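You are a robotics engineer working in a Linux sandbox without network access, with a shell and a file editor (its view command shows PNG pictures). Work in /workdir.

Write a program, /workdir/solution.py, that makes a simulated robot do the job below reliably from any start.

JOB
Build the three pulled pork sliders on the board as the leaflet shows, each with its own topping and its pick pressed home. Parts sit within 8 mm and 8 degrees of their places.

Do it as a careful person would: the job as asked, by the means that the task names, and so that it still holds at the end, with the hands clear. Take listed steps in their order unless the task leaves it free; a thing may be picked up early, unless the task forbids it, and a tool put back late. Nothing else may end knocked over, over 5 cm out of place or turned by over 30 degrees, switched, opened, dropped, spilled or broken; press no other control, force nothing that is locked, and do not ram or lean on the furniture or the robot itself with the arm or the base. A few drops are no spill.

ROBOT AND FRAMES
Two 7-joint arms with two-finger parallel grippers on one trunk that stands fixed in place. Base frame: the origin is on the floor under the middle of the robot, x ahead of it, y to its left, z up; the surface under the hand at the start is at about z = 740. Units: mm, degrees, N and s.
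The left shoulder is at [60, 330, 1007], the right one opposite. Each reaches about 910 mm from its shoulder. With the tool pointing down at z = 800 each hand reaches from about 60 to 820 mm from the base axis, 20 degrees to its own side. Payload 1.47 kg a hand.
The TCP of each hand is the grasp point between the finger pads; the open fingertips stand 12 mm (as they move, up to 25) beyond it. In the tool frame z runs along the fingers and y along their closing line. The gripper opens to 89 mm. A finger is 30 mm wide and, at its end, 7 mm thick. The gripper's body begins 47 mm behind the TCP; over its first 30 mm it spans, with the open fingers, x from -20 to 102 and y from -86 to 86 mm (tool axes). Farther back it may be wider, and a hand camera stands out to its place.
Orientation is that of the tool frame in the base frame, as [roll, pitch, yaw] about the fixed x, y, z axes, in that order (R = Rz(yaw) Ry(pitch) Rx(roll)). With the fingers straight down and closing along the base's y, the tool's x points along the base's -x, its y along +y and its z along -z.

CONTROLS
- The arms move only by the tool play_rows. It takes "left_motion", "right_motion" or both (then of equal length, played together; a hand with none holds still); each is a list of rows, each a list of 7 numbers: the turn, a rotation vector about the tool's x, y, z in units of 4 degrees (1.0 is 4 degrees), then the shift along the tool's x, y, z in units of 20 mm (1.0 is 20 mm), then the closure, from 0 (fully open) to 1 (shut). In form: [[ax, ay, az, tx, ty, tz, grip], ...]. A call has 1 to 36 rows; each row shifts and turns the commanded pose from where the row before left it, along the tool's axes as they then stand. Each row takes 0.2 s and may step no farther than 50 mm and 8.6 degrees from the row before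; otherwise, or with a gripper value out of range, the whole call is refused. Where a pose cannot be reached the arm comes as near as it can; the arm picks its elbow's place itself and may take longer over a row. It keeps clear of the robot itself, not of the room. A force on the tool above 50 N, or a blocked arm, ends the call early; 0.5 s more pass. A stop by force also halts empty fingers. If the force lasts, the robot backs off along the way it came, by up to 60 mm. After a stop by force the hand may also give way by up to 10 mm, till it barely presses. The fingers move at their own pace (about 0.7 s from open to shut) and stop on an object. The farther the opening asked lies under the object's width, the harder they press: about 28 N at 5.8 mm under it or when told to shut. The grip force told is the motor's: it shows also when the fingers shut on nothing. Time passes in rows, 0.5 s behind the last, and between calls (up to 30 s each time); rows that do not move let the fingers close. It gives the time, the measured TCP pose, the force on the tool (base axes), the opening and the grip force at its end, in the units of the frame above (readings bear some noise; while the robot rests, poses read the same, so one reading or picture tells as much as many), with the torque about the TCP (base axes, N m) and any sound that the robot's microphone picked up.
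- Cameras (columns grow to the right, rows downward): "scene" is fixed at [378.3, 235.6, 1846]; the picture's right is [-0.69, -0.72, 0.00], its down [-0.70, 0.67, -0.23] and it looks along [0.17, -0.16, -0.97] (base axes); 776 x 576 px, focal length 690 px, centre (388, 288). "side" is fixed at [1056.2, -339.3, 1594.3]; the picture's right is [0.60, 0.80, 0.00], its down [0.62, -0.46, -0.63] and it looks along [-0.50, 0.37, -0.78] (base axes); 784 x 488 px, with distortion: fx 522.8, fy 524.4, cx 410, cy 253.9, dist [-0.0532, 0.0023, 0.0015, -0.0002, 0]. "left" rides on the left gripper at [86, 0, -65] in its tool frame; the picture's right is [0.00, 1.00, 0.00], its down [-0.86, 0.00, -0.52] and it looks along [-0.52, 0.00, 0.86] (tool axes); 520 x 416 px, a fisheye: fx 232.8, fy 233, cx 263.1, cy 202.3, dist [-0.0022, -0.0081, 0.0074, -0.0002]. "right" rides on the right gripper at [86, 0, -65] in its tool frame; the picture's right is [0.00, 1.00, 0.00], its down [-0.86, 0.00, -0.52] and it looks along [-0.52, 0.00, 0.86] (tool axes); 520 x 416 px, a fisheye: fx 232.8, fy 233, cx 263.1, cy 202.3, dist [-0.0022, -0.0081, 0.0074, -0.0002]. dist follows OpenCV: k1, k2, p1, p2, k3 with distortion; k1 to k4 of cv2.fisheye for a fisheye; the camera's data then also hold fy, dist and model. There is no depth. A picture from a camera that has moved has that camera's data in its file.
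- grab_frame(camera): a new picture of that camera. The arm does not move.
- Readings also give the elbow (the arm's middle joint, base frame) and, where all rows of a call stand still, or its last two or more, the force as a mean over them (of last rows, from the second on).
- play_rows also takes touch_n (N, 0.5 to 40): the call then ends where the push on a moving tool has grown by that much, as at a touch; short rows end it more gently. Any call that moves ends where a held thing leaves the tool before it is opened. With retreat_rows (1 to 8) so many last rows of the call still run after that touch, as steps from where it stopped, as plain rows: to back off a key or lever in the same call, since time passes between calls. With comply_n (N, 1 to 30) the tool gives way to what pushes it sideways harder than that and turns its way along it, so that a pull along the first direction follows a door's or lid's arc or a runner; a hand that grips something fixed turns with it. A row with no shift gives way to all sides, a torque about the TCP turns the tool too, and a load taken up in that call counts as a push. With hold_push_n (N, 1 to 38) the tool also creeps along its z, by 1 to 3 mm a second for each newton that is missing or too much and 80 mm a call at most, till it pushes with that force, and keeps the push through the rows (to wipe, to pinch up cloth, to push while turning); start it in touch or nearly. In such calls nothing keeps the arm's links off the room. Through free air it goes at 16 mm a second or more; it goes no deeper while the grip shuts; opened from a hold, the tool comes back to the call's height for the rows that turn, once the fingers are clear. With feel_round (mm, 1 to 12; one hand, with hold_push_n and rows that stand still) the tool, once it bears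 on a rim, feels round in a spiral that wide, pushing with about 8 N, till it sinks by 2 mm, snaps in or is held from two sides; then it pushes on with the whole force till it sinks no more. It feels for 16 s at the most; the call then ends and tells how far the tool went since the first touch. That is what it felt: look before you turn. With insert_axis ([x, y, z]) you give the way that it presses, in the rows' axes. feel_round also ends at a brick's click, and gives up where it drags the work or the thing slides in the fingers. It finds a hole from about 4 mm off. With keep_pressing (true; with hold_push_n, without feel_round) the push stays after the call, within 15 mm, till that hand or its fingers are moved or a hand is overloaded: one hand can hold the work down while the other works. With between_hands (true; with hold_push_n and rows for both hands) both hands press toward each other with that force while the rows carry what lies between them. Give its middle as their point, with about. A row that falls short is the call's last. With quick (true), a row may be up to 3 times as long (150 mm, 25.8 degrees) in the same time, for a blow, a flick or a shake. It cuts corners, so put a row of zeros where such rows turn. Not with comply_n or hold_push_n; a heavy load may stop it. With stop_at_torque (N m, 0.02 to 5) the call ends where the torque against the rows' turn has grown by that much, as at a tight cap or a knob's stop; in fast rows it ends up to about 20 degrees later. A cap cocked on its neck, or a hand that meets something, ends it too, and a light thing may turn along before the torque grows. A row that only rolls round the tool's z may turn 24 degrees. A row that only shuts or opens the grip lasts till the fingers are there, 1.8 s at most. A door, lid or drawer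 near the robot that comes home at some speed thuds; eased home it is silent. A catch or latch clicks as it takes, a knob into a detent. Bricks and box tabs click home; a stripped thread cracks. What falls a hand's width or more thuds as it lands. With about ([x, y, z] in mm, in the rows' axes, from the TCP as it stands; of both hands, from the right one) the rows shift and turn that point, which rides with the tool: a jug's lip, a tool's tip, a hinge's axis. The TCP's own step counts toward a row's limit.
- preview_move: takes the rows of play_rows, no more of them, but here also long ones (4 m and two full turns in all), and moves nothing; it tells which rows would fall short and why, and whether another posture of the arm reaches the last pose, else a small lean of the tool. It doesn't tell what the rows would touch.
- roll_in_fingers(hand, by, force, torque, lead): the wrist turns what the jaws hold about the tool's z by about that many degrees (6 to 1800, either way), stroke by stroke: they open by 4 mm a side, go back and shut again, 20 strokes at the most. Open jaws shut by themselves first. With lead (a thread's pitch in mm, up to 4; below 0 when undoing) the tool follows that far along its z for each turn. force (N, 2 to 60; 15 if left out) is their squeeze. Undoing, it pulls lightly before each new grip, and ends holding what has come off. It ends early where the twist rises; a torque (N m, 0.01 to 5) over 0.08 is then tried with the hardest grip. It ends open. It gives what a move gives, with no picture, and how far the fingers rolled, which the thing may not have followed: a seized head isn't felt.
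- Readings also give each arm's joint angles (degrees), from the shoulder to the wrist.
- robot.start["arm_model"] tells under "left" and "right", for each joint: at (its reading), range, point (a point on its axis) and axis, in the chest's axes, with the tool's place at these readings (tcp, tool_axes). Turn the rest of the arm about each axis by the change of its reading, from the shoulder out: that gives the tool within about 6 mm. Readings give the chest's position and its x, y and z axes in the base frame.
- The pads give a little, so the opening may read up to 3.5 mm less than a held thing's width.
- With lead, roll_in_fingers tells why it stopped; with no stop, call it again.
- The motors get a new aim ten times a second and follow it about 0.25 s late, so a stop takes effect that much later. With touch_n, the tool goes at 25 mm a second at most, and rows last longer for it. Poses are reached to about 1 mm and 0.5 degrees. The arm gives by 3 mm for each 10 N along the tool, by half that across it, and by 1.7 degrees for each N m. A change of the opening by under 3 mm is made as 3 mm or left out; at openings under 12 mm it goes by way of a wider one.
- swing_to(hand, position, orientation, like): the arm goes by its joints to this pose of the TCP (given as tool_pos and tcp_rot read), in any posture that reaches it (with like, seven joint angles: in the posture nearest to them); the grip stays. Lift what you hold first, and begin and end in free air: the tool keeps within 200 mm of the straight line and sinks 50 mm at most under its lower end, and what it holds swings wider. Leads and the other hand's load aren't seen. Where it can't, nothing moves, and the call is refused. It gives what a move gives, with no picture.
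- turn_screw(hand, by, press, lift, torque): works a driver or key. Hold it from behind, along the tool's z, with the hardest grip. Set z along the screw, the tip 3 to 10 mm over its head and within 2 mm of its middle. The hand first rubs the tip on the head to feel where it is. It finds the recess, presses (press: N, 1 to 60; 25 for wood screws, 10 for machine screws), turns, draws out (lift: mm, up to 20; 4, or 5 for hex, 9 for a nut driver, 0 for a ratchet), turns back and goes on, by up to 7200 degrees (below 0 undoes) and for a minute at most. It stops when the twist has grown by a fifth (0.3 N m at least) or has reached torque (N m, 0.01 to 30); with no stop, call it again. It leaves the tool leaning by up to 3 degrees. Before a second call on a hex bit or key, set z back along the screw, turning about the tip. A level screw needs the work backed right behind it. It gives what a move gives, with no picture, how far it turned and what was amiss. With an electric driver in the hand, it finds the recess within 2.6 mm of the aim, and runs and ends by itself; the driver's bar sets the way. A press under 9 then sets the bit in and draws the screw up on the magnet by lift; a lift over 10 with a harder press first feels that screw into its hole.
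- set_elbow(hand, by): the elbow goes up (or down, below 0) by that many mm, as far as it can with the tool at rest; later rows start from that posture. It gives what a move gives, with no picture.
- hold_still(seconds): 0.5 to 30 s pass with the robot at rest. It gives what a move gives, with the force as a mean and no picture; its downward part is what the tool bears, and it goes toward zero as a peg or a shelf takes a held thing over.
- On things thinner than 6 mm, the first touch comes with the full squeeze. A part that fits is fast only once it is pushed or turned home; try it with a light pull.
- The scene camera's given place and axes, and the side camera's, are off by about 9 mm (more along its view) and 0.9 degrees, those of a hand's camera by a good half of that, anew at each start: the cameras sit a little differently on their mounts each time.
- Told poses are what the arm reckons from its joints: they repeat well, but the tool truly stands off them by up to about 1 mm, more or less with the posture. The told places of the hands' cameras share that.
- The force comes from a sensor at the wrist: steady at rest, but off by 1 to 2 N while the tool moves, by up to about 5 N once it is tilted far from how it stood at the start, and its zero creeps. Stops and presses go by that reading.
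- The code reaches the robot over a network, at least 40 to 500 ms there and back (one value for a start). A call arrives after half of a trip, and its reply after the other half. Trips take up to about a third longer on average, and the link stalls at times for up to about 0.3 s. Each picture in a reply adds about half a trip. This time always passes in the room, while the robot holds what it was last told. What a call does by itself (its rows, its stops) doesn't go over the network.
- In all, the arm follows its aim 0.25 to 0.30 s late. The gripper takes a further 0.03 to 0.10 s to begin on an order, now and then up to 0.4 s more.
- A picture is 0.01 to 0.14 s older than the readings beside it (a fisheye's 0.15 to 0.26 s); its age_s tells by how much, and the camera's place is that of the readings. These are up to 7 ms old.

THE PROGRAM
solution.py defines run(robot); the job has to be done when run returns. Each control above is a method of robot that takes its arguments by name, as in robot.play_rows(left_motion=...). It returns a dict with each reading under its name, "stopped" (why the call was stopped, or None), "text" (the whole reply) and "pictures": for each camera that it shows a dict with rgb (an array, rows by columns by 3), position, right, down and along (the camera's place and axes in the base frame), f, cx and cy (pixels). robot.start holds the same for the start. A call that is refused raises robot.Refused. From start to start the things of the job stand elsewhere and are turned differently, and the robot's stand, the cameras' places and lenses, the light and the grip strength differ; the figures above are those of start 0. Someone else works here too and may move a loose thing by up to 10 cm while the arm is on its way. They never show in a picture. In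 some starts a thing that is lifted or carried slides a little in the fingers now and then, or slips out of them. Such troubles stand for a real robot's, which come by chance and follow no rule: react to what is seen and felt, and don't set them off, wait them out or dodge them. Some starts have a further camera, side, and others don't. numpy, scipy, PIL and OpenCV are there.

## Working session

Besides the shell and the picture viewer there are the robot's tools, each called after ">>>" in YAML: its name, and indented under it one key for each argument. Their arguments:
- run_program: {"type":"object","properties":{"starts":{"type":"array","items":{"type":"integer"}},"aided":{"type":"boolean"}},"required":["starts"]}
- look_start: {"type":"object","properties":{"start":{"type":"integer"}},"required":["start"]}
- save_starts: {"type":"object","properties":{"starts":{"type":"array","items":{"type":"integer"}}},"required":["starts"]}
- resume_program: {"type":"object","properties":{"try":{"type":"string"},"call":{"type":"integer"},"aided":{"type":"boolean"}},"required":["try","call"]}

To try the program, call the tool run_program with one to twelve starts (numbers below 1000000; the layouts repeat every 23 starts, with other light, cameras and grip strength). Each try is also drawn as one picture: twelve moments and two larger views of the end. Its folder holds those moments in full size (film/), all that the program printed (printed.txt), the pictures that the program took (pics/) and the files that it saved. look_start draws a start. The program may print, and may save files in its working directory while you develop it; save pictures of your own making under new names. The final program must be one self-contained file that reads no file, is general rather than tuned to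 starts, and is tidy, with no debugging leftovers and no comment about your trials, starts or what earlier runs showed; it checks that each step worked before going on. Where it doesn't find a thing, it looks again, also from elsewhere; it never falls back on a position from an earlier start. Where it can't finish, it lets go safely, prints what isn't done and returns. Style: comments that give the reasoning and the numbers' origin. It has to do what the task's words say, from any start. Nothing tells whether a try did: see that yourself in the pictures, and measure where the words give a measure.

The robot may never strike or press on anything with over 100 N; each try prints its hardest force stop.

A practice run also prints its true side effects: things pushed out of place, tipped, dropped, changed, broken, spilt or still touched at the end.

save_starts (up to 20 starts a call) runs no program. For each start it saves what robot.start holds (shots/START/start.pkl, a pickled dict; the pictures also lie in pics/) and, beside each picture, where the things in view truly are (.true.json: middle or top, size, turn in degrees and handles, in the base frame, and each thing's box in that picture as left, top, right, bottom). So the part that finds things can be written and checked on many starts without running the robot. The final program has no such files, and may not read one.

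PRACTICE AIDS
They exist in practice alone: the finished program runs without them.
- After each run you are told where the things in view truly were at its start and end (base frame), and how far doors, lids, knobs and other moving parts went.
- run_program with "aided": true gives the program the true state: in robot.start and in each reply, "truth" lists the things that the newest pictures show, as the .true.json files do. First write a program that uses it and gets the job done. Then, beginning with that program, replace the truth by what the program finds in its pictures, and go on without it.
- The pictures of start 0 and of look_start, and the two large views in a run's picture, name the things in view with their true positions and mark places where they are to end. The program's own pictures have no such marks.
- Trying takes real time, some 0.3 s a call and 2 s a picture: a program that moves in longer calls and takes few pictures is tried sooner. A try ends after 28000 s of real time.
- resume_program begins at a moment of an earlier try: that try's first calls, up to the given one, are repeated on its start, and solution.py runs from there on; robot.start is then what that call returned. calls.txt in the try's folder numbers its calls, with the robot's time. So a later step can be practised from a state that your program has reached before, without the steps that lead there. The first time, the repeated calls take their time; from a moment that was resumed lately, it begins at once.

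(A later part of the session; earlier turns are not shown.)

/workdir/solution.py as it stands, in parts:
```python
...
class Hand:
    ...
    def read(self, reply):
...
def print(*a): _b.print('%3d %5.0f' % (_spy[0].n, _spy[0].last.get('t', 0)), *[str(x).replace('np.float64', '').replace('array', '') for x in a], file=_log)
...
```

```bash
cd /workdir; ls; ls w; cat mk.sh; grep -h "INJECT\|Setback\|room\|drawn\|settling" runs/106_start*/log.txt | head -100
```

```text
__pycache__
ev.sh
gr.sh
lg.sh
mk.sh
pics
pl.sh
runs
shots
sl.sh
slipmk.sh
solution.py
start0
w
a.png
a318.png
a321.png
a332.png
a333.png
a339.png
cache_087_start336.pkl
col.pkl
col.py
crop.py
d1.py
d2.py
e1.py
e2.py
e3.py
e4.py
e5.py
e6.py
e7.py
ex1.py
ex2.py
ex3.py
ex4.py
ex5.py
fin.py
final_v1.py
final_v2.py
final_v3.py
final_v4.py
g1.py
gh.py
harness.py
held.pkl
jo.py
judge.py
leaf3.png
leaf4.png
leafs.png
lib.py
like.pkl
limit.py
m0.png
m1.png
m1.py
m2.png
mont.py
mounts.py
o1.txt
o2.txt
off.py
ok.py
old
p1.bak
p1.py
p2.bak
p2.py
p2_before_unwind.py
p3.bak
p3.py
p3_before_ground.py
pc.py
peek.py
pics.py
pk.py
res.py
rim.py
rim2.py
rimv.py
ring.pkl
sheet.py
show.py
slip.py
slip2.py
slip3.py
sol.py
solA.py
solB.py
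t1.py
t10.py
t11.py
t12.py
t13.py
t14.py
t15.py
t16.py
t17.py
t2.py
t3.py
t4.py
t5.py
t6.py
t7.py
t8.py
t9.py
tl.py
v1.py
v2.py
v3.py
v4.py
vis.py
x.py
x1.py
x2.py
x3.py
x4.py
x5.py
x6.py
x7.py
x8.py
x9.py
y1.py
y10.pkl
y10.py
y2.py
y3.py
y4.py
y5.py
y6.pkl
y6.py
y7.py
y8.py
y9.py
z1.py
z2.py
z3.py
z4.py
z5.py
z6.py
#!/bin/bash
# ./mk.sh -> development build with harness;  ./mk.sh final -> clean file
cd /workdir; cat w/p1.py w/p2.py w/p3.py > w/sol.py
if [ "$1" = final ]; then grep -v '# DBG$' w/sol.py > solution.py; else cat w/sol.py w/harness.py > solution.py; fi
python3 -m py_compile solution.py && python3 -m pyflakes solution.py 2>/dev/null
true
 39    73   room 6.0 [623.9 264.6 744. ]
 41    78 INJECT bun bottom 21 14
 51    92 Setback: the bun bottom slipped out of the fingers.
 96   184   room 6.0 [494.3 204.5 740. ]
112   209   room 6.0 [593.2 344.2 744. ]
131   241   room 6.0 [562.6 423.9 744. ]
133   245 INJECT bun bottom 12 15
143   263 Setback: the bun bottom slipped out of the fingers.
176   333   room -1.4 [543.4 429.7 744. ]
182   346   drawn [13.9 -8.   0. ] -0.7 [0.3 0.1 1.5]
191   359   room 6.0 [554.  423.2 744. ]
208   391   room 6.0 [ 700.6 -249.8  744. ]
210   396 INJECT pulled pork 19 12
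220   411 Setback: the pulled pork slipped out of the fingers.
268   529   room 6.0 [ 686.1 -231.6  744. ]
284   555   room 6.0 [ 707.6 -334.2  744. ]
300   582   room 6.0 [ 714.1 -419.3  744. ]
302   587 INJECT pulled pork 20 22
312   605 Setback: the pulled pork slipped out of the fingers.
371   726   room 6.0 [ 525.4 -536.4  740. ]
387   754   room 6.0 [ 547.3 -306.7  744. ]
403   780   room 6.0 [ 544.1 -384.5  744. ]
405   784 INJECT pickle 16 17
415   801 Setback: the pickle slipped out of the fingers.
439   836   room -0.0 [ 528.  -401.7  744. ]
445   849   drawn [ 9.7 12.7  0. ] -1.5 [-0.9 -1.9  3.3]
451   857   room 2.1 [ 532.9 -396.3  744. ]
470   889   room 6.0 [ 549.9 -229.2  744. ]
472   893 INJECT onion 19 21
482   908 Setback: the onion slipped out of the fingers.
504   947   room 0.3 [ 570.4 -211.6  744. ]
510   960   drawn [-11.3 -11.3   0. ] -0.2 [0.2 1.  3. ]
516   968   room 6.0 [ 560.  -222.3  744. ]
522   978 Setback: the onion slipped out of the fingers.
544  1017   room 6.0 [ 548.7 -207.6  744. ]
561  1045   room 6.0 [710.8 298.4 744. ]
563  1050 INJECT bun top 21 16
573  1066 Setback: the bun top slipped out of the fingers.
595  1104   room 0.9 [731.9 287.  744. ]
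601  1116   drawn [-12.7   9.7   0. ] 1.9 [ 0.3 -0.1  0.4]
607  1124   room 0.9 [730.2 290.8 744. ]
613  1137   drawn [-13.9   8.    0. ] -1.3 [0.1 0.  0.9]
619  1146   room 2.4 [725.6 293.9 744. ]
635  1174   room 6.0 [679.9 378.2 744. ]
651  1203   room 6.0 [648.9 457.4 744. ]
653  1209 INJECT bun top 22 19
663  1227 Setback: the bun top slipped out of the fingers.
688  1278   room -1.4 [659.1 482.6 744. ]
694  1290   drawn [ -2.1 -15.9   0. ] 2.0 [ 0.1 -0.1  0.2]
700  1297   room 0.9 [661.3 477.6 744. ]
706  1310   drawn [ -6.1 -14.8   0. ] -2.1 [ 0.1 -0.3  0. ]
712  1320   room 0.9 [660.1 474.1 744. ]
718  1333   drawn [ -6.1 -14.8   0. ] -2.3 [ 0.1 -0.1  0.1]
724  1342   room 2.3 [658.7 471.  744. ]
740  1372   room 6.0 [743.5  70.7 747. ]
767  1414   room 6.0 [738.3  26.6 747. ]
795  1458   room 6.0 [748.5 115.9 747. ]
 40    69   room 6.0 [585.9 290.9 744. ]
 44    77   settling 52.9 1.2
 45    78 INJECT bun bottom 17 21
 55    91 Setback: the bun bottom slipped out of the fingers.
 80   135   room -2.3 [569.6 267.6 744. ]
 86   148   drawn [ 6.1 14.8  0. ] -1.1 [-1.4  1.3  1.1]
 92   155   room 0.9 [574.1 278.9 744. ]
 98   167   drawn [ 8.  13.9  0. ] -1.3 [-1.2  2.   1.2]
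104   174   room 6.0 [581.1 288.9 744. ]
123   204   room 6.0 [563.  372.2 744. ]
139   228   room 6.0 [540.2 453.9 744. ]
141   233 INJECT bun bottom 14 15
151   249 Setback: the bun bottom slipped out of the fingers.
210   379   room -0.3 [521.7 461.1 744. ]
216   391   drawn [13.9 -8.   0. ] -1.5 [-1.1  2.4  1.3]
222   399   room 6.0 [533.5 454.5 744. ]
241   436   room 6.0 [ 662.3 -143.2  744. ]
243   440 INJECT pulled pork 21 19
253   455 Setback: the pulled pork slipped out of the fingers.
277   503   room 0.4 [ 676.1 -119.6  744. ]
283   515   drawn [ -2.1 -15.9   0. ] 3.9 [0.  0.1 0.1]
289   523   room 0.4 [ 676.8 -121.2  744. ]
295   536   drawn [ -2.1 -15.9   0. ] -0.3 [-0.1  1.1  2.6]
301   544   room 6.0 [ 675.2 -136.9  744. ]
317   568   room 6.0 [ 675.4 -227.3  744. ]
333   594   room 6.0 [ 688.2 -311.6  744. ]
335   598 INJECT pulled pork 20 18
345   615 Setback: the pulled pork slipped out of the fingers.
377   679   room 1.6 [ 706.6 -326.   744. ]
393   705   room 6.0 [ 447.7 -207.   744. ]
409   730   room 6.0 [ 485.7 -275.   744. ]
412   736 INJECT pickle 20 21
422   751 Setback: the pickle slipped out of the fingers.
447   792   room -0.6 [ 514.  -282.3  744. ]
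453   805   drawn [-14.8   6.1   0. ] -1.4 [ 1.1 -0.5  2.7]
459   813   room 2.1 [ 500.4 -278.   744. ]
477   840   room 6.0 [ 408.8 -138.9  744. ]
479   845 INJECT onion 12 15
489   858 Setback: the onion slipped out of the fingers.
513   894   room 0.7 [ 390.2 -137.8  744. ]
519   906   drawn [15.9 -2.1  0. ] -0.3 [-2.7  0.4  5.5]
525   913   room 6.0 [ 404.  -137.7  744. ]
544   945   room 6.0 [633.7 321.3 744. ]
```

```bash
cd /workdir; ./mk.sh final; awk 'length>120' solution.py; python3 -m pyflakes solution.py; cp solution.py w/final_v5.py; md5sum solution.py; wc solution.py; diff w/final_v4.py solution.py
```

```text
c2f3e679c50bd5c5840c8e76725cc71a  solution.py
 1517 10821 82391 solution.py
772a773,781
> def finger_room(hand, part, foot, heading, things, tilt=TILT, gap=None):
>     """By how much the gripper clears the things as it closes on the part, or opens from its load. 6 is plenty."""
>     axes = tool_axes(heading, hand.load.tilt if hand.load else tilt)
>     position = foot - axes @ hand.load.held if hand.load else grasp_pose(part, foot, heading, tilt)
>     sweep = np.vstack([underside(width) for width in np.linspace(2 * part.radius, gap or opening(part), 3)])
>     points = (position + sweep @ axes.T)[:, None]
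>     return np.maximum(apart(points, things) - things[:, 2], points[..., 2] - things[:, 3]).min(initial=6)
> 
> 
781a791
>         self.drawn = []  # the feet from which parts were drawn clear of a rim
968,969c978,980
<         things = [(*foot[:2], part.radius, foot[2] + part.height) for part, foot in self.loose]
<         things += [(*foot[:2], 28, HOLDER_Z) for part, foot in self.loose if part in PICKS]
---
>         loose = [(part, foot) for part, foot in self.loose if but is None or apart(foot, but) > 20]
>         things = [(*foot[:2], part.radius, foot[2] + part.height) for part, foot in loose]
>         things += [(*foot[:2], 28, HOLDER_Z) for part, foot in loose if part in PICKS]
993c1004
<         """Rates a grasp that is turned from the arm's own direction by the room that the closing gripper has.
---
>         """Rates a grasp that is turned from the arm's own direction, mainly by the room that the gripper has.
995c1006
<         6 of room is plenty, and a lack of the last 2 counts threefold. Turning costs a little; a failed way, much.
---
>         A lack of the last 2 of room counts threefold. Turning costs a little; a way that has failed, much.
998,1002c1009
<         axes = tool_axes(heading, hand.load.tilt if hand.load else tilt)
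<         position = foot - axes @ hand.load.held if hand.load else grasp_pose(part, foot, heading, tilt)
<         sweep = np.vstack([underside(width) for width in np.linspace(2 * part.radius, gap or opening(part), 3)])
<         points = (position + sweep @ axes.T)[:, None]
<         room = np.maximum(apart(points, things) - things[:, 2], points[..., 2] - things[:, 3]).min(initial=6)
---
>         room = finger_room(hand, part, foot, heading, things, tilt, gap)
1040a1048,1064
>     def draw_clear(self, hand, part, foot, heading, view):
>         """Where the fingers would pinch a rim too, as in a dish's corner, slides the part away. Tells whether it did.
> 
>         The shut fingertips rest on the part and draw it by 16, a little less than the range in which rims are seen.
>         """
>         things = self.neighbours(part, foot, view)
>         room = finger_room(hand, part, foot, heading, things[things[:, 3] == RIM_Z])
>         if room > 1 or part in PICKS or sum(apart(foot, other) < 50 for other in self.drawn) >= 3:
>             return False
>         self.drawn.append(foot)
>         shift = max(16 * SPOKES, key=lambda shift: (apart(foot + shift, things) - things[:, 2]).min())
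>         self.hover(hand, part, foot, heading, gap=14)
>         hand.move(grasp_pose(part, foot + (part.height - 6) * UP, heading), step=1, touch_n=1.5)
>         pressed = hand.position - 1.8 * UP  # after a touch the tool barely presses; this makes it 1 to 5 N
>         hand.play(hand.steps([(pressed + share * shift, hand.axes) for share in np.linspace(0, 1, 7)]))
>         return True
> 
1043c1067
<         for short in (20, 45, 0):  # glare depends on the viewpoint, so each attempt looks from another
---
>         for short in (20, 45, 0) * 2:  # glare depends on the viewpoint, so each attempt looks from another
1070c1094,1096
<                 return slide(close, part, fix.foot, level), heading
---
>                 guess = slide(close, part, fix.foot, level)
>                 if not self.draw_clear(hand, part, guess, heading, above):
>                     return guess, heading
1084a1111
>                 self.loose = [(kind, other) for kind, other in self.loose if apart(other, foot) > 20]  # any false twin
1183c1210,1211
<                 if score > 0.42:
---
>                 # The scene camera errs by up to 25, so only now can a part be told for sure from one that is taken.
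>                 if score > 0.42 and all(apart(centre, other) > 15 for other in taken):
1250c1278
<         for _ in range(5):
---
>         for _ in range(7):
1264,1265c1292,1293
<             view = self.hover(hand, part, foot, heading)
<             if face_up(view, part, foot):
---
>             close = self.hover(hand, part, foot, heading)
>             if face_up(close, part, foot):
1267c1295
<             if part is BOTTOM and find_hole(view, foot) is not None:
---
>             if part is BOTTOM and find_hole(close, foot) is not None:
1268a1297,1298
>             elif self.draw_clear(hand, part, foot, heading, view):
>                 self.strays[part] = foot
python3.13: No module named pyflakes
```

```bash
cd /workdir; cat > w/names.py <<'E'
import ast, builtins, symtable, re, sys
src = open('solution.py').read()
top = symtable.symtable(src, 'solution.py', 'exec')
defined = {s.get_name() for s in top.get_symbols() if s.is_assigned() or s.is_imported() or s.is_namespace()}
def walk(t):
    for s in t.get_symbols():
        if s.is_referenced() and s.is_global() and s.get_name() not in defined and not hasattr(builtins, s.get_name()):
            print('undefined', t.get_name(), s.get_name())
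    for c in t.get_children(): walk(c)
walk(top)
tree = ast.parse(src)
used = {n.id for n in ast.walk(tree) if isinstance(n, ast.Name) and isinstance(n.ctx, ast.Load)} | {n.attr for n in ast.walk(tree) if isinstance(n, ast.Attribute) and isinstance(n.ctx, ast.Load)}
for n in sorted(defined - used): print('unused global', n)
for f in ast.walk(tree):
    if isinstance(f, ast.FunctionDef):
        if f.name not in used and not f.name.startswith('__'): print('unused def', f.name)
        ld = {n.id for n in ast.walk(f) if isinstance(n, ast.Name) and isinstance(n.ctx, ast.Load)}
        st = {n.id for n in ast.walk(f) if isinstance(n, ast.Name) and isinstance(n.ctx, ast.Store)} | {a.arg for a in f.args.args}
        for n in sorted(st - ld - {'_', 'self'}): print('unused local', f.name, n)
E
python3 w/names.py; grep -n "open(\|truth\|DBG\|pickle\.\|imwrite\|\.save(" solution.py; grep -n -i "start [0-9]\|trial\|earlier run" solution.py
```

```text
unused global run
unused def run
```

>>> run_program:
  starts: [379,380,381,382,383,384,385,386,387,388,389,390]

```text
start 379: the program ran to its end; ended at 530 s after 340 calls; force stops 0; side effects: none; picture: runs/107_start379/film.png
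truly, at the start (base frame, mm): slider board middle [542.0, 42.0, 749.0], turned -150.0 degrees; bun bottom middle [620.0, 510.0, 752.0], turned -109.0 degrees; pulled pork portion middle [701.0, -173.0, 753.0], turned -86.0 degrees; coleslaw portion middle [511.0, -265.0, 749.0], turned -84.0 degrees; bun top middle [709.0, 479.0, 757.0], turned -109.0 degrees; bun bottom middle [592.0, 430.0, 752.0], turned -109.0 degrees; pulled pork portion middle [706.0, -258.0, 753.0], turned -86.0 degrees; pickle slice middle [520.0, -343.0, 749.0], turned -84.0 degrees; bun top middle [681.0, 399.0, 757.0], turned -109.0 degrees; bun bottom middle [564.0, 350.0, 752.0], turned -109.0 degrees; pulled pork portion middle [712.0, -343.0, 753.0], turned -86.0 degrees; onion slice middle [502.0, -187.0, 749.0], turned -84.0 degrees; bun top middle [653.0, 319.0, 757.0], turned -109.0 degrees; yellow pick middle [739.0, 91.0, 777.0], turned -85.0 degrees; green pick middle [743.0, 46.0, 777.0], turned -85.0 degrees; purple pick middle [735.0, 136.0, 777.0], turned -85.0 degrees
truly, at the end (base frame, mm): slider board middle [542.0, 42.0, 749.0], turned -150.0 degrees; bun bottom middle [464.0, -2.0, 766.0], turned -167.0 degrees; pulled pork portion middle [620.0, 86.0, 783.0], turned -102.0 degrees; coleslaw portion middle [620.0, 87.0, 797.0], turned -55.0 degrees; bun top middle [467.0, -3.0, 815.0], turned -162.0 degrees; bun bottom middle [541.0, 43.0, 766.0], turned -149.0 degrees; pulled pork portion middle [542.0, 43.0, 783.0], turned -60.0 degrees; pickle slice middle [541.0, 42.0, 797.0], turned -44.0 degrees; bun top middle [543.0, 43.0, 815.0], turned -147.0 degrees; bun bottom middle [619.0, 87.0, 766.0], turned -136.0 degrees; pulled pork portion middle [466.0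, -2.0, 783.0], turned -46.0 degrees; onion slice middle [466.0, -3.0, 797.0], turned -62.0 degrees; bun top middle [620.0, 87.0, 815.0], turned -131.0 degrees; yellow pick middle [620.0, 87.0, 838.0], turned -74.0 degrees; green pick middle [543.0, 43.0, 837.0], turned -93.0 degrees; purple pick middle [467.0, -3.0, 838.0], turned -107.0 degrees
The three sliders are built.

start 380: the program ran to its end; ended at 495 s after 320 calls; force stops 0; side effects: none; picture: runs/107_start380/film.png
truly, at the start (base frame, mm): slider board middle [559.0, 111.0, 749.0], turned -156.0 degrees; bun bottom middle [548.0, 463.0, 752.0], turned -68.0 degrees; pulled pork portion middle [667.0, -151.0, 753.0], turned -83.0 degrees; coleslaw portion middle [453.0, -193.0, 749.0], turned -85.0 degrees; bun top middle [635.0, 499.0, 757.0], turned -68.0 degrees; bun bottom middle [580.0, 385.0, 752.0], turned -68.0 degrees; pulled pork portion middle [678.0, -235.0, 753.0], turned -83.0 degrees; pickle slice middle [459.0, -271.0, 749.0], turned -85.0 degrees; bun top middle [667.0, 420.0, 757.0], turned -68.0 degrees; bun bottom middle [612.0, 306.0, 752.0], turned -68.0 degrees; pulled pork portion middle [689.0, -319.0, 753.0], turned -83.0 degrees; onion slice middle [447.0, -116.0, 749.0], turned -85.0 degrees; bun top middle [699.0, 341.0, 757.0], turned -68.0 degrees; yellow pick middle [768.0, 14.0, 777.0], turned -98.0 degrees; green pick middle [761.0, -30.0, 777.0], turned -98.0 degrees; purple pick middle [774.0, 59.0, 777.0], turned -98.0 degrees
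truly, at the end (base frame, mm): slider board middle [559.0, 111.0, 749.0], turned -156.0 degrees; bun bottom middle [477.0, 74.0, 766.0], turned -114.0 degrees; pulled pork portion middle [640.0, 148.0, 783.0], turned -60.0 degrees; coleslaw portion middle [641.0, 147.0, 797.0], turned -65.0 degrees; bun top middle [480.0, 73.0, 815.0], turned -115.0 degrees; bun bottom middle [557.0, 111.0, 766.0], turned -83.0 degrees; pulled pork portion middle [558.0, 112.0, 783.0], turned -50.0 degrees; pickle slice middle [558.0, 112.0, 797.0], turned -53.0 degrees; bun top middle [559.0, 113.0, 815.0], turned -102.0 degrees; bun bottom middle [638.0, 147.0, 766.0], turned -82.0 degrees; pulled pork portion middle [477.0, 75.0, 783.0], turned -38.0 degrees; onion slice middle [478.0, 76.0, 797.0], turned -70.0 degrees; bun top middle [640.0, 147.0, 815.0], turned -88.0 degrees; yellow pick middle [640.0, 147.0, 838.0], turned -94.0 degrees; green pick middle [559.0, 113.0, 838.0], turned -80.0 degrees; purple pick middle [480.0, 73.0, 838.0], turned -109.0 degrees
The three sliders are built.

start 381: the program ran to its end; ended at 601 s after 347 calls; force stops 0; side effects: none; picture: runs/107_start381/film.png
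truly, at the start (base frame, mm): slider board middle [517.0, 80.0, 749.0], turned -162.0 degrees; bun bottom middle [512.0, 433.0, 752.0], turned -97.0 degrees; pulled pork portion middle [702.0, -231.0, 753.0], turned -69.0 degrees; coleslaw portion middle [527.0, -232.0, 749.0], turned -86.0 degrees; bun top middle [605.0, 421.0, 757.0], turned -97.0 degrees; bun bottom middle [501.0, 348.0, 752.0], turned -97.0 degrees; pulled pork portion middle [732.0, -311.0, 753.0], turned -69.0 degrees; pickle slice middle [533.0, -310.0, 749.0], turned -86.0 degrees; bun top middle [594.0, 337.0, 757.0], turned -97.0 degrees; bun bottom middle [490.0, 264.0, 752.0], turned -97.0 degrees; pulled pork portion middle [763.0, -390.0, 753.0], turned -69.0 degrees; onion slice middle [522.0, -154.0, 749.0], turned -86.0 degrees; bun top middle [584.0, 252.0, 757.0], turned -97.0 degrees; yellow pick middle [784.0, 140.0, 777.0], turned -59.0 degrees; green pick middle [808.0, 102.0, 777.0], turned -59.0 degrees; purple pick middle [761.0, 179.0, 777.0], turned -59.0 degrees
truly, at the end (base frame, mm): slider board middle [517.0, 80.0, 749.0], turned -162.0 degrees; bun bottom middle [432.0, 53.0, 766.0], turned -150.0 degrees; pulled pork portion middle [600.0, 107.0, 783.0], turned -39.0 degrees; coleslaw portion middle [601.0, 106.0, 797.0], turned -59.0 degrees; bun top middle [434.0, 54.0, 815.0], turned -141.0 degrees; bun bottom middle [516.0, 80.0, 766.0], turned -128.0 degrees; pulled pork portion middle [516.0, 80.0, 783.0], turned -29.0 degrees; pickle slice middle [517.0, 80.0, 797.0], turned -47.0 degrees; bun top middle [519.0, 80.0, 815.0], turned -128.0 degrees; bun bottom middle [601.0, 108.0, 766.0], turned -111.0 degrees; pulled pork portion middle [432.0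, 53.0, 783.0], turned -14.0 degrees; onion slice middle [432.0, 54.0, 797.0], turned -61.0 degrees; bun top middle [603.0, 105.0, 815.0], turned -110.0 degrees; yellow pick middle [603.0, 105.0, 838.0], turned -67.0 degrees; green pick middle [519.0, 80.0, 838.0], turned -72.0 degrees; purple pick middle [434.0, 54.0, 838.0], turned -83.0 degrees
Setback: the bun bottom slipped out of the fingers.
The three sliders are built.

start 382: the program ran to its end; ended at 689 s after 408 calls; force stops 0; side effects: none; picture: runs/107_start382/film.png
truly, at the start (base frame, mm): slider board middle [539.0, 40.0, 749.0], turned 20.0 degrees; bun bottom middle [663.0, 427.0, 752.0], turned -110.0 degrees; pulled pork portion middle [681.0, -236.0, 753.0], turned -79.0 degrees; coleslaw portion middle [520.0, -246.0, 749.0], turned -101.0 degrees; bun top middle [751.0, 395.0, 757.0], turned -110.0 degrees; bun bottom middle [634.0, 347.0, 752.0], turned -110.0 degrees; pulled pork portion middle [696.0, -320.0, 753.0], turned -79.0 degrees; pickle slice middle [506.0, -323.0, 749.0], turned -101.0 degrees; bun top middle [722.0, 315.0, 757.0], turned -110.0 degrees; bun bottom middle [605.0, 268.0, 752.0], turned -110.0 degrees; pulled pork portion middle [712.0, -404.0, 753.0], turned -79.0 degrees; onion slice middle [535.0, -169.0, 749.0], turned -101.0 degrees; bun top middle [694.0, 236.0, 757.0], turned -110.0 degrees; yellow pick middle [754.0, 54.0, 777.0], turned -85.0 degrees; green pick middle [758.0, 9.0, 777.0], turned -85.0 degrees; purple pick middle [750.0, 98.0, 777.0], turned -85.0 degrees
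truly, at the end (base frame, mm): slider board middle [539.0, 40.0, 749.0], turned 20.0 degrees; bun bottom middle [454.0, 9.0, 766.0], turned -157.0 degrees; pulled pork portion middle [622.0, 69.0, 783.0], turned -52.0 degrees; coleslaw portion middle [623.0, 71.0, 797.0], turned -75.0 degrees; bun top middle [458.0, 8.0, 815.0], turned -155.0 degrees; bun bottom middle [539.0, 39.0, 766.0], turned -144.0 degrees; pulled pork portion middle [539.0, 38.0, 783.0], turned -43.0 degrees; pickle slice middle [540.0, 39.0, 796.0], turned -65.0 degrees; bun top middle [541.0, 39.0, 814.0], turned -136.0 degrees; bun bottom middle [623.0, 71.0, 766.0], turned -144.0 degrees; pulled pork portion middle [456.0, 8.0, 783.0], turned -33.0 degrees; onion slice middle [457.0, 8.0, 797.0], turned -49.0 degrees; bun top middle [624.0, 70.0, 815.0], turned -126.0 degrees; yellow pick middle [624.0, 70.0, 838.0], turned -73.0 degrees; green pick middle [541.0, 39.0, 837.0], turned -93.0 degrees; purple pick middle [458.0, 8.0, 838.0], turned -105.0 degrees
Setback: the bun bottom slipped out of the fingers.
Setback: the bun top slipped out of the fingers.
The three sliders are built.

start 383: the program ran to its end; ended at 614 s after 359 calls; force stops 0; side effects: none; picture: runs/107_start383/film.png
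truly, at the start (base frame, mm): slider board middle [498.0, 22.0, 749.0], turned 37.0 degrees; bun bottom middle [575.0, 430.0, 752.0], turned -92.0 degrees; pulled pork portion middle [708.0, -202.0, 753.0], turned -85.0 degrees; coleslaw portion middle [525.0, -267.0, 749.0], turned -75.0 degrees; bun top middle [669.0, 427.0, 757.0], turned -92.0 degrees; bun bottom middle [572.0, 345.0, 752.0], turned -92.0 degrees; pulled pork portion middle [715.0, -286.0, 753.0], turned -85.0 degrees; pickle slice middle [545.0, -343.0, 749.0], turned -75.0 degrees; bun top middle [666.0, 342.0, 757.0], turned -92.0 degrees; bun bottom middle [569.0, 260.0, 752.0], turned -92.0 degrees; pulled pork portion middle [723.0, -371.0, 753.0], turned -85.0 degrees; onion slice middle [505.0, -192.0, 749.0], turned -75.0 degrees; bun top middle [663.0, 257.0, 757.0], turned -92.0 degrees; yellow pick middle [730.0, 40.0, 777.0], turned -99.0 degrees; green pick middle [723.0, -5.0, 777.0], turned -99.0 degrees; purple pick middle [736.0, 84.0, 777.0], turned -99.0 degrees
truly, at the end (base frame, mm): slider board middle [498.0, 22.0, 749.0], turned 37.0 degrees; bun bottom middle [426.0, -31.0, 766.0], turned -146.0 degrees; pulled pork portion middle [569.0, 74.0, 783.0], turned -58.0 degrees; coleslaw portion middle [570.0, 75.0, 797.0], turned -44.0 degrees; bun top middle [428.0, -33.0, 815.0], turned -146.0 degrees; bun bottom middle [498.0, 22.0, 766.0], turned -129.0 degrees; pulled pork portion middle [498.0, 21.0, 783.0], turned -49.0 degrees; pickle slice middle [498.0, 22.0, 796.0], turned -36.0 degrees; bun top middle [499.0, 23.0, 815.0], turned -129.0 degrees; bun bottom middle [568.0, 75.0, 766.0], turned -111.0 degrees; pulled pork portion middle [426.0, -31.0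, 783.0], turned -41.0 degrees; onion slice middle [427.0, -31.0, 797.0], turned -53.0 degrees; bun top middle [569.0, 74.0, 815.0], turned -111.0 degrees; yellow pick middle [569.0, 74.0, 838.0], turned -103.0 degrees; green pick middle [499.0, 23.0, 837.0], turned -86.0 degrees; purple pick middle [428.0, -33.0, 838.0], turned -123.0 degrees
Setback: the onion slipped out of the fingers.
The three sliders are built.

start 384: the program ran to its end; ended at 521 s after 324 calls; force stops 0; side effects: none; picture: runs/107_start384/film.png
truly, at the start (base frame, mm): slider board middle [525.0, 123.0, 749.0], turned -162.0 degrees; bun bottom middle [675.0, 537.0, 752.0], turned -89.0 degrees; pulled pork portion middle [697.0, -117.0, 753.0], turned -82.0 degrees; coleslaw portion middle [524.0, -126.0, 749.0], turned -102.0 degrees; bun top middle [769.0, 539.0, 757.0], turned -89.0 degrees; bun bottom middle [677.0, 453.0, 752.0], turned -89.0 degrees; pulled pork portion middle [708.0, -202.0, 753.0], turned -82.0 degrees; pickle slice middle [508.0, -202.0, 749.0], turned -102.0 degrees; bun top middle [771.0, 455.0, 757.0], turned -89.0 degrees; bun bottom middle [679.0, 368.0, 752.0], turned -89.0 degrees; pulled pork portion middle [720.0, -286.0, 753.0], turned -82.0 degrees; onion slice middle [541.0, -49.0, 749.0], turned -102.0 degrees; bun top middle [772.0, 370.0, 757.0], turned -89.0 degrees; yellow pick middle [765.0, 139.0, 777.0], turned -122.0 degrees; green pick middle [741.0, 101.0, 777.0], turned -122.0 degrees; purple pick middle [789.0, 177.0, 777.0], turned -122.0 degrees
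truly, at the end (base frame, mm): slider board middle [525.0, 123.0, 749.0], turned -162.0 degrees; bun bottom middle [441.0, 94.0, 766.0], turned -139.0 degrees; pulled pork portion middle [608.0, 151.0, 783.0], turned -60.0 degrees; coleslaw portion middle [609.0, 150.0, 797.0], turned -84.0 degrees; bun top middle [442.0, 96.0, 815.0], turned -134.0 degrees; bun bottom middle [524.0, 123.0, 766.0], turned -120.0 degrees; pulled pork portion middle [524.0, 124.0, 783.0], turned -49.0 degrees; pickle slice middle [525.0, 122.0, 797.0], turned -74.0 degrees; bun top middle [528.0, 123.0, 815.0], turned -124.0 degrees; bun bottom middle [609.0, 151.0, 766.0], turned -111.0 degrees; pulled pork portion middle [441.0, 95.0, 783.0], turned -38.0 degrees; onion slice middle [441.0, 95.0, 797.0], turned -85.0 degrees; bun top middle [610.0, 151.0, 815.0], turned -110.0 degrees; yellow pick middle [610.0, 151.0, 838.0], turned -125.0 degrees; green pick middle [528.0, 123.0, 838.0], turned -127.0 degrees; purple pick middle [442.0, 96.0, 838.0], turned -143.0 degrees
The three sliders are built.

start 385: the program ran to its end; ended at 490 s after 317 calls; force stops 0; side effects: none; picture: runs/107_start385/film.png
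truly, at the start (base frame, mm): slider board middle [519.0, 100.0, 749.0], turned 68.0 degrees; bun bottom middle [670.0, 530.0, 752.0], turned -107.0 degrees; pulled pork portion middle [767.0, -88.0, 753.0], turned -101.0 degrees; coleslaw portion middle [558.0, -207.0, 749.0], turned -81.0 degrees; bun top middle [760.0, 502.0, 757.0], turned -107.0 degrees; bun bottom middle [645.0, 449.0, 752.0], turned -107.0 degrees; pulled pork portion middle [751.0, -171.0, 753.0], turned -101.0 degrees; pickle slice middle [570.0, -284.0, 749.0], turned -81.0 degrees; bun top middle [734.0, 421.0, 757.0], turned -107.0 degrees; bun bottom middle [620.0, 368.0, 752.0], turned -107.0 degrees; pulled pork portion middle [735.0, -255.0, 753.0], turned -101.0 degrees; onion slice middle [545.0, -130.0, 749.0], turned -81.0 degrees; bun top middle [709.0, 340.0, 757.0], turned -107.0 degrees; yellow pick middle [742.0, 154.0, 777.0], turned -74.0 degrees; green pick middle [754.0, 111.0, 777.0], turned -74.0 degrees; purple pick middle [729.0, 197.0, 777.0], turned -74.0 degrees
truly, at the end (base frame, mm): slider board middle [520.0, 100.0, 749.0], turned 68.0 degrees; bun bottom middle [484.0, 19.0, 766.0], turned -162.0 degrees; pulled pork portion middle [553.0, 182.0, 783.0], turned -89.0 degrees; coleslaw portion middle [552.0, 182.0, 797.0], turned -49.0 degrees; bun top middle [487.0, 17.0, 815.0], turned -159.0 degrees; bun bottom middle [520.0, 101.0, 766.0], turned -144.0 degrees; pulled pork portion middle [519.0, 101.0, 783.0], turned -71.0 degrees; pickle slice middle [519.0, 100.0, 797.0], turned -43.0 degrees; bun top middle [521.0, 99.0, 815.0], turned -142.0 degrees; bun bottom middle [552.0, 183.0, 766.0], turned -142.0 degrees; pulled pork portion middle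 [485.0, 16.0, 783.0], turned -67.0 degrees; onion slice middle [486.0, 17.0, 797.0], turned -64.0 degrees; bun top middle [554.0, 182.0, 815.0], turned -125.0 degrees; yellow pick middle [554.0, 182.0, 838.0], turned -76.0 degrees; green pick middle [521.0, 99.0, 838.0], turned -83.0 degrees; purple pick middle [487.0, 17.0, 838.0], turned -99.0 degrees
The three sliders are built.

start 386: the program ran to its end; ended at 525 s after 333 calls; force stops 0; side effects: none; picture: runs/107_start386/film.png
truly, at the start (base frame, mm): slider board middle [555.0, 63.0, 749.0], turned -148.0 degrees; bun bottom middle [623.0, 463.0, 752.0], turned -75.0 degrees; pulled pork portion middle [741.0, -175.0, 753.0], turned -89.0 degrees; coleslaw portion middle [586.0, -252.0, 749.0], turned -95.0 degrees; bun top middle [714.0, 487.0, 757.0], turned -75.0 degrees; bun bottom middle [645.0, 381.0, 752.0], turned -75.0 degrees; pulled pork portion middle [743.0, -259.0, 753.0], turned -89.0 degrees; pickle slice middle [579.0, -330.0, 749.0], turned -95.0 degrees; bun top middle [736.0, 405.0, 757.0], turned -75.0 degrees; bun bottom middle [667.0, 299.0, 752.0], turned -75.0 degrees; pulled pork portion middle [745.0, -344.0, 753.0], turned -89.0 degrees; onion slice middle [592.0, -174.0, 749.0], turned -95.0 degrees; bun top middle [758.0, 323.0, 757.0], turned -75.0 degrees; yellow pick middle [756.0, 18.0, 777.0], turned -84.0 degrees; green pick middle [761.0, -27.0, 777.0], turned -84.0 degrees; purple pick middle [751.0, 63.0, 777.0], turned -84.0 degrees
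truly, at the end (base frame, mm): slider board middle [555.0, 63.0, 749.0], turned -148.0 degrees; bun bottom middle [480.0, 17.0, 766.0], turned -125.0 degrees; pulled pork portion middle [629.0, 110.0, 783.0], turned -64.0 degrees; coleslaw portion middle [629.0, 111.0, 797.0], turned -65.0 degrees; bun top middle [480.0, 16.0, 815.0], turned -93.0 degrees; bun bottom middle [555.0, 62.0, 766.0], turned -93.0 degrees; pulled pork portion middle [554.0, 63.0, 783.0], turned -63.0 degrees; pickle slice middle [556.0, 63.0, 797.0], turned -56.0 degrees; bun top middle [557.0, 63.0, 815.0], turned -108.0 degrees; bun bottom middle [631.0, 110.0, 766.0], turned -78.0 degrees; pulled pork portion middle [479.0, 17.0, 783.0], turned -47.0 degrees; onion slice middle [480.0, 18.0, 797.0], turned -72.0 degrees; bun top middle [632.0, 109.0, 815.0], turned -80.0 degrees; yellow pick middle [632.0, 109.0, 838.0], turned -81.0 degrees; green pick middle [557.0, 63.0, 837.0], turned -68.0 degrees; purple pick middle [480.0, 16.0, 838.0], turned -99.0 degrees
The three sliders are built.

start 387: the program ran to its end; ended at 534 s after 330 calls; force stops 0; side effects: none; picture: runs/107_start387/film.png
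truly, at the start (base frame, mm): slider board middle [585.0, 60.0, 749.0], turned 125.0 degrees; bun bottom middle [650.0, 473.0, 752.0], turned -82.0 degrees; pulled pork portion middle [735.0, -184.0, 753.0], turned -92.0 degrees; coleslaw portion middle [576.0, -262.0, 749.0], turned -97.0 degrees; bun top middle [743.0, 487.0, 757.0], turned -82.0 degrees; bun bottom middle [662.0, 389.0, 752.0], turned -82.0 degrees; pulled pork portion middle [733.0, -269.0, 753.0], turned -92.0 degrees; pickle slice middle [566.0, -339.0, 749.0], turned -97.0 degrees; bun top middle [755.0, 403.0, 757.0], turned -82.0 degrees; bun bottom middle [675.0, 305.0, 752.0], turned -82.0 degrees; pulled pork portion middle [730.0, -354.0, 753.0], turned -92.0 degrees; onion slice middle [586.0, -185.0, 749.0], turned -97.0 degrees; bun top middle [768.0, 319.0, 757.0], turned -82.0 degrees; yellow pick middle [771.0, 19.0, 777.0], turned -93.0 degrees; green pick middle [769.0, -26.0, 777.0], turned -93.0 degrees; purple pick middle [774.0, 64.0, 777.0], turned -93.0 degrees
truly, at the end (base frame, mm): slider board middle [585.0, 60.0, 749.0], turned 125.0 degrees; bun bottom middle [532.0, 132.0, 766.0], turned -117.0 degrees; pulled pork portion middle [636.0, -15.0, 783.0], turned -74.0 degrees; coleslaw portion middle [532.0, 132.0, 797.0], turned -60.0 degrees; bun top middle [535.0, 131.0, 815.0], turned -121.0 degrees; bun bottom middle [586.0, 60.0, 766.0], turned -114.0 degrees; pulled pork portion middle [584.0, 59.0, 783.0], turned -63.0 degrees; pickle slice middle [584.0, 59.0, 796.0], turned -60.0 degrees; bun top middle [586.0, 61.0, 814.0], turned -114.0 degrees; bun bottom middle [636.0, -15.0, 766.0], turned -94.0 degrees; pulled pork portion middle [531.0,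 133.0, 783.0], turned -45.0 degrees; onion slice middle [635.0, -14.0, 797.0], turned -84.0 degrees; bun top middle [637.0, -14.0, 815.0], turned -111.0 degrees; yellow pick middle [535.0, 131.0, 838.0], turned -92.0 degrees; green pick middle [586.0, 61.0, 837.0], turned -80.0 degrees; purple pick middle [637.0, -14.0, 838.0], turned -104.0 degrees
The three sliders are built.

start 388: the program ran to its end; ended at 602 s after 321 calls; force stops 0; side effects: none; picture: runs/107_start388/film.png
truly, at the start (base frame, mm): slider board middle [516.0, 60.0, 749.0], turned 21.0 degrees; bun bottom middle [620.0, 483.0, 752.0], turned -117.0 degrees; pulled pork portion middle [766.0, -170.0, 753.0], turned -94.0 degrees; coleslaw portion middle [547.0, -228.0, 749.0], turned -85.0 degrees; bun top middle [703.0, 440.0, 757.0], turned -117.0 degrees; bun bottom middle [581.0, 407.0, 752.0], turned -117.0 degrees; pulled pork portion middle [761.0, -255.0, 753.0], turned -94.0 degrees; pickle slice middle [554.0, -305.0, 749.0], turned -85.0 degrees; bun top middle [665.0, 364.0, 757.0], turned -117.0 degrees; bun bottom middle [542.0, 331.0, 752.0], turned -117.0 degrees; pulled pork portion middle [755.0, -340.0, 753.0], turned -94.0 degrees; onion slice middle [541.0, -150.0, 749.0], turned -85.0 degrees; bun top middle [626.0, 289.0, 757.0], turned -117.0 degrees; yellow pick middle [735.0, 71.0, 777.0], turned -92.0 degrees; green pick middle [733.0, 26.0, 777.0], turned -92.0 degrees; purple pick middle [737.0, 116.0, 777.0], turned -92.0 degrees
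truly, at the end (base frame, mm): slider board middle [516.0, 60.0, 749.0], turned 21.0 degrees; bun bottom middle [433.0, 28.0, 766.0], turned -172.0 degrees; pulled pork portion middle [598.0, 93.0, 783.0], turned -68.0 degrees; coleslaw portion middle [599.0, 90.0, 797.0], turned -59.0 degrees; bun top middle [433.0, 27.0, 815.0], turned -164.0 degrees; bun bottom middle [516.0, 60.0, 766.0], turned -156.0 degrees; pulled pork portion middle [516.0, 60.0, 783.0], turned -60.0 degrees; pickle slice middle [516.0, 60.0, 796.0], turned -47.0 degrees; bun top middle [516.0, 61.0, 814.0], turned -152.0 degrees; bun bottom middle [598.0, 91.0, 766.0], turned -141.0 degrees; pulled pork portion middle [434.0, 28.0, 783.0], turned -49.0 degrees; onion slice middle [434.0, 29.0, 797.0], turned -61.0 degrees; bun top middle [600.0, 91.0, 815.0], turned -136.0 degrees; yellow pick middle [600.0, 91.0, 838.0], turned -94.0 degrees; green pick middle [516.0, 61.0, 837.0], turned -99.0 degrees; purple pick middle [433.0, 27.0, 838.0], turned -114.0 degrees
The three sliders are built.

start 389: the program ran to its end; ended at 577 s after 348 calls; force stops 0; side effects: none; picture: runs/107_start389/film.png
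truly, at the start (base frame, mm): slider board middle [499.0, 119.0, 749.0], turned -23.0 degrees; bun bottom middle [565.0, 509.0, 752.0], turned -114.0 degrees; pulled pork portion middle [715.0, -70.0, 753.0], turned -85.0 degrees; coleslaw portion middle [537.0, -194.0, 749.0], turned -69.0 degrees; bun top middle [651.0, 470.0, 757.0], turned -114.0 degrees; bun bottom middle [530.0, 431.0, 752.0], turned -114.0 degrees; pulled pork portion middle [723.0, -154.0, 753.0], turned -85.0 degrees; pickle slice middle [565.0, -267.0, 749.0], turned -69.0 degrees; bun top middle [616.0, 393.0, 757.0], turned -114.0 degrees; bun bottom middle [496.0, 354.0, 752.0], turned -114.0 degrees; pulled pork portion middle [731.0, -239.0, 753.0], turned -85.0 degrees; onion slice middle [509.0, -121.0, 749.0], turned -69.0 degrees; bun top middle [581.0, 315.0, 757.0], turned -114.0 degrees; yellow pick middle [771.0, 79.0, 777.0], turned -79.0 degrees; green pick middle [779.0, 35.0, 777.0], turned -79.0 degrees; purple pick middle [762.0, 123.0, 777.0], turned -79.0 degrees
truly, at the end (base frame, mm): slider board middle [499.0, 119.0, 749.0], turned -23.0 degrees; bun bottom middle [417.0, 153.0, 766.0], turned -161.0 degrees; pulled pork portion middle [580.0, 83.0, 783.0], turned -68.0 degrees; coleslaw portion middle [416.0, 153.0, 797.0], turned -32.0 degrees; bun top middle [421.0, 154.0, 815.0], turned -152.0 degrees; bun bottom middle [499.0, 120.0, 766.0], turned -147.0 degrees; pulled pork portion middle [497.0, 117.0, 783.0], turned -54.0 degrees; pickle slice middle [499.0, 118.0, 796.0], turned -31.0 degrees; bun top middle [501.0, 117.0, 814.0], turned -148.0 degrees; bun bottom middle [580.0, 84.0, 766.0], turned -142.0 degrees; pulled pork portion middle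 [416.0, 153.0, 783.0], turned -41.0 degrees; onion slice middle [580.0, 84.0, 797.0], turned -55.0 degrees; bun top middle [581.0, 85.0, 815.0], turned -138.0 degrees; yellow pick middle [421.0, 154.0, 838.0], turned -86.0 degrees; green pick middle [501.0, 117.0, 837.0], turned -83.0 degrees; purple pick middle [581.0, 85.0, 838.0], turned -88.0 degrees
Setback: the bun top slipped out of the fingers.
The three sliders are built.

start 390: the program ran to its end; ended at 802 s after 451 calls; force stops 0; side effects: none; picture: runs/107_start390/film.png
truly, at the start (base frame, mm): slider board middle [472.0, -18.0, 749.0], turned 179.0 degrees; bun bottom middle [561.0, 379.0, 752.0], turned -105.0 degrees; pulled pork portion middle [749.0, -273.0, 753.0], turned -93.0 degrees; coleslaw portion middle [586.0, -259.0, 749.0], turned -97.0 degrees; bun top middle [651.0, 354.0, 757.0], turned -105.0 degrees; bun bottom middle [538.0, 297.0, 752.0], turned -105.0 degrees; pulled pork portion middle [744.0, -358.0, 753.0], turned -93.0 degrees; pickle slice middle [576.0, -337.0, 749.0], turned -97.0 degrees; bun top middle [629.0, 272.0, 757.0], turned -105.0 degrees; bun bottom middle [515.0, 215.0, 752.0], turned -105.0 degrees; pulled pork portion middle [740.0, -443.0, 753.0], turned -93.0 degrees; onion slice middle [596.0, -182.0, 749.0], turned -97.0 degrees; bun top middle [606.0, 190.0, 757.0], turned -105.0 degrees; yellow pick middle [688.0, 39.0, 777.0], turned -103.0 degrees; green pick middle [678.0, -5.0, 777.0], turned -103.0 degrees; purple pick middle [698.0, 83.0, 777.0], turned -103.0 degrees
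truly, at the end (base frame, mm): slider board middle [472.0, -18.0, 749.0], turned 179.0 degrees; bun bottom middle [382.0, -16.0, 766.0], turned -159.0 degrees; pulled pork portion middle [560.0, -19.0, 783.0], turned -66.0 degrees; coleslaw portion middle [561.0, -20.0, 797.0], turned -102.0 degrees; bun top middle [382.0, -18.0, 815.0], turned -153.0 degrees; bun bottom middle [472.0, -17.0, 766.0], turned -141.0 degrees; pulled pork portion middle [471.0, -19.0, 783.0], turned -54.0 degrees; pickle slice middle [472.0, -18.0, 796.0], turned 149.0 degrees; bun top middle [475.0, -17.0, 815.0], turned -141.0 degrees; bun bottom middle [562.0, -19.0, 766.0], turned -126.0 degrees; pulled pork portion middle [382.0, -18.0, 783.0], turned -35.0 degrees; onion slice middle [384.0, -16.0, 797.0], turned -70.0 degrees; bun top middle [561.0, -19.0, 815.0], turned -126.0 degrees; yellow pick middle [561.0, -19.0, 838.0], turned -113.0 degrees; green pick middle [475.0, -17.0, 837.0], turned -93.0 degrees; purple pick middle [382.0, -18.0, 838.0], turned -129.0 degrees
Setback: the coleslaw slipped out of the fingers.
Setback: the pickle slipped out of the fingers.
The three sliders are built.
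```

```bash
cd /workdir; ls runs/107_start390; cat w/ok.py | head -30; python3 w/ok.py 107; cat w/judge.py | head -50
```

```text
calls.txt
film
film.png
pics
printed.txt
solution.py
# usage: ok.py RUN  -> summary of setbacks of each try
import sys,glob,re
for f in sorted(glob.glob(f'/workdir/runs/{sys.argv[1]}_*/printed.txt')):
    L=[l.rstrip() for l in open(f)]
    print(f.split('/')[3],[re.sub(r'\s+',' ',l)[:90] for l in L if re.search('Setback|Stopped|again|built|Error|parked',l)])
107_start379 ['The three sliders are built.']
107_start380 ['The three sliders are built.']
107_start381 ['Setback: the bun bottom slipped out of the fingers.', 'The three sliders are built.']
107_start382 ['Setback: the bun bottom slipped out of the fingers.', 'Setback: the bun top slipped out of the fingers.', 'The three sliders are built.']
107_start383 ['Setback: the onion slipped out of the fingers.', 'The three sliders are built.']
107_start384 ['The three sliders are built.']
107_start385 ['The three sliders are built.']
107_start386 ['The three sliders are built.']
107_start387 ['The three sliders are built.']
107_start388 ['The three sliders are built.']
107_start389 ['Setback: the bun top slipped out of the fingers.', 'The three sliders are built.']
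107_start390 ['Setback: the coleslaw slipped out of the fingers.', 'Setback: the pickle slipped out of the fingers.', 'The three sliders are built.']
# usage: judge.py < pasted "truly, at the end" lines  (kept for reference)
```

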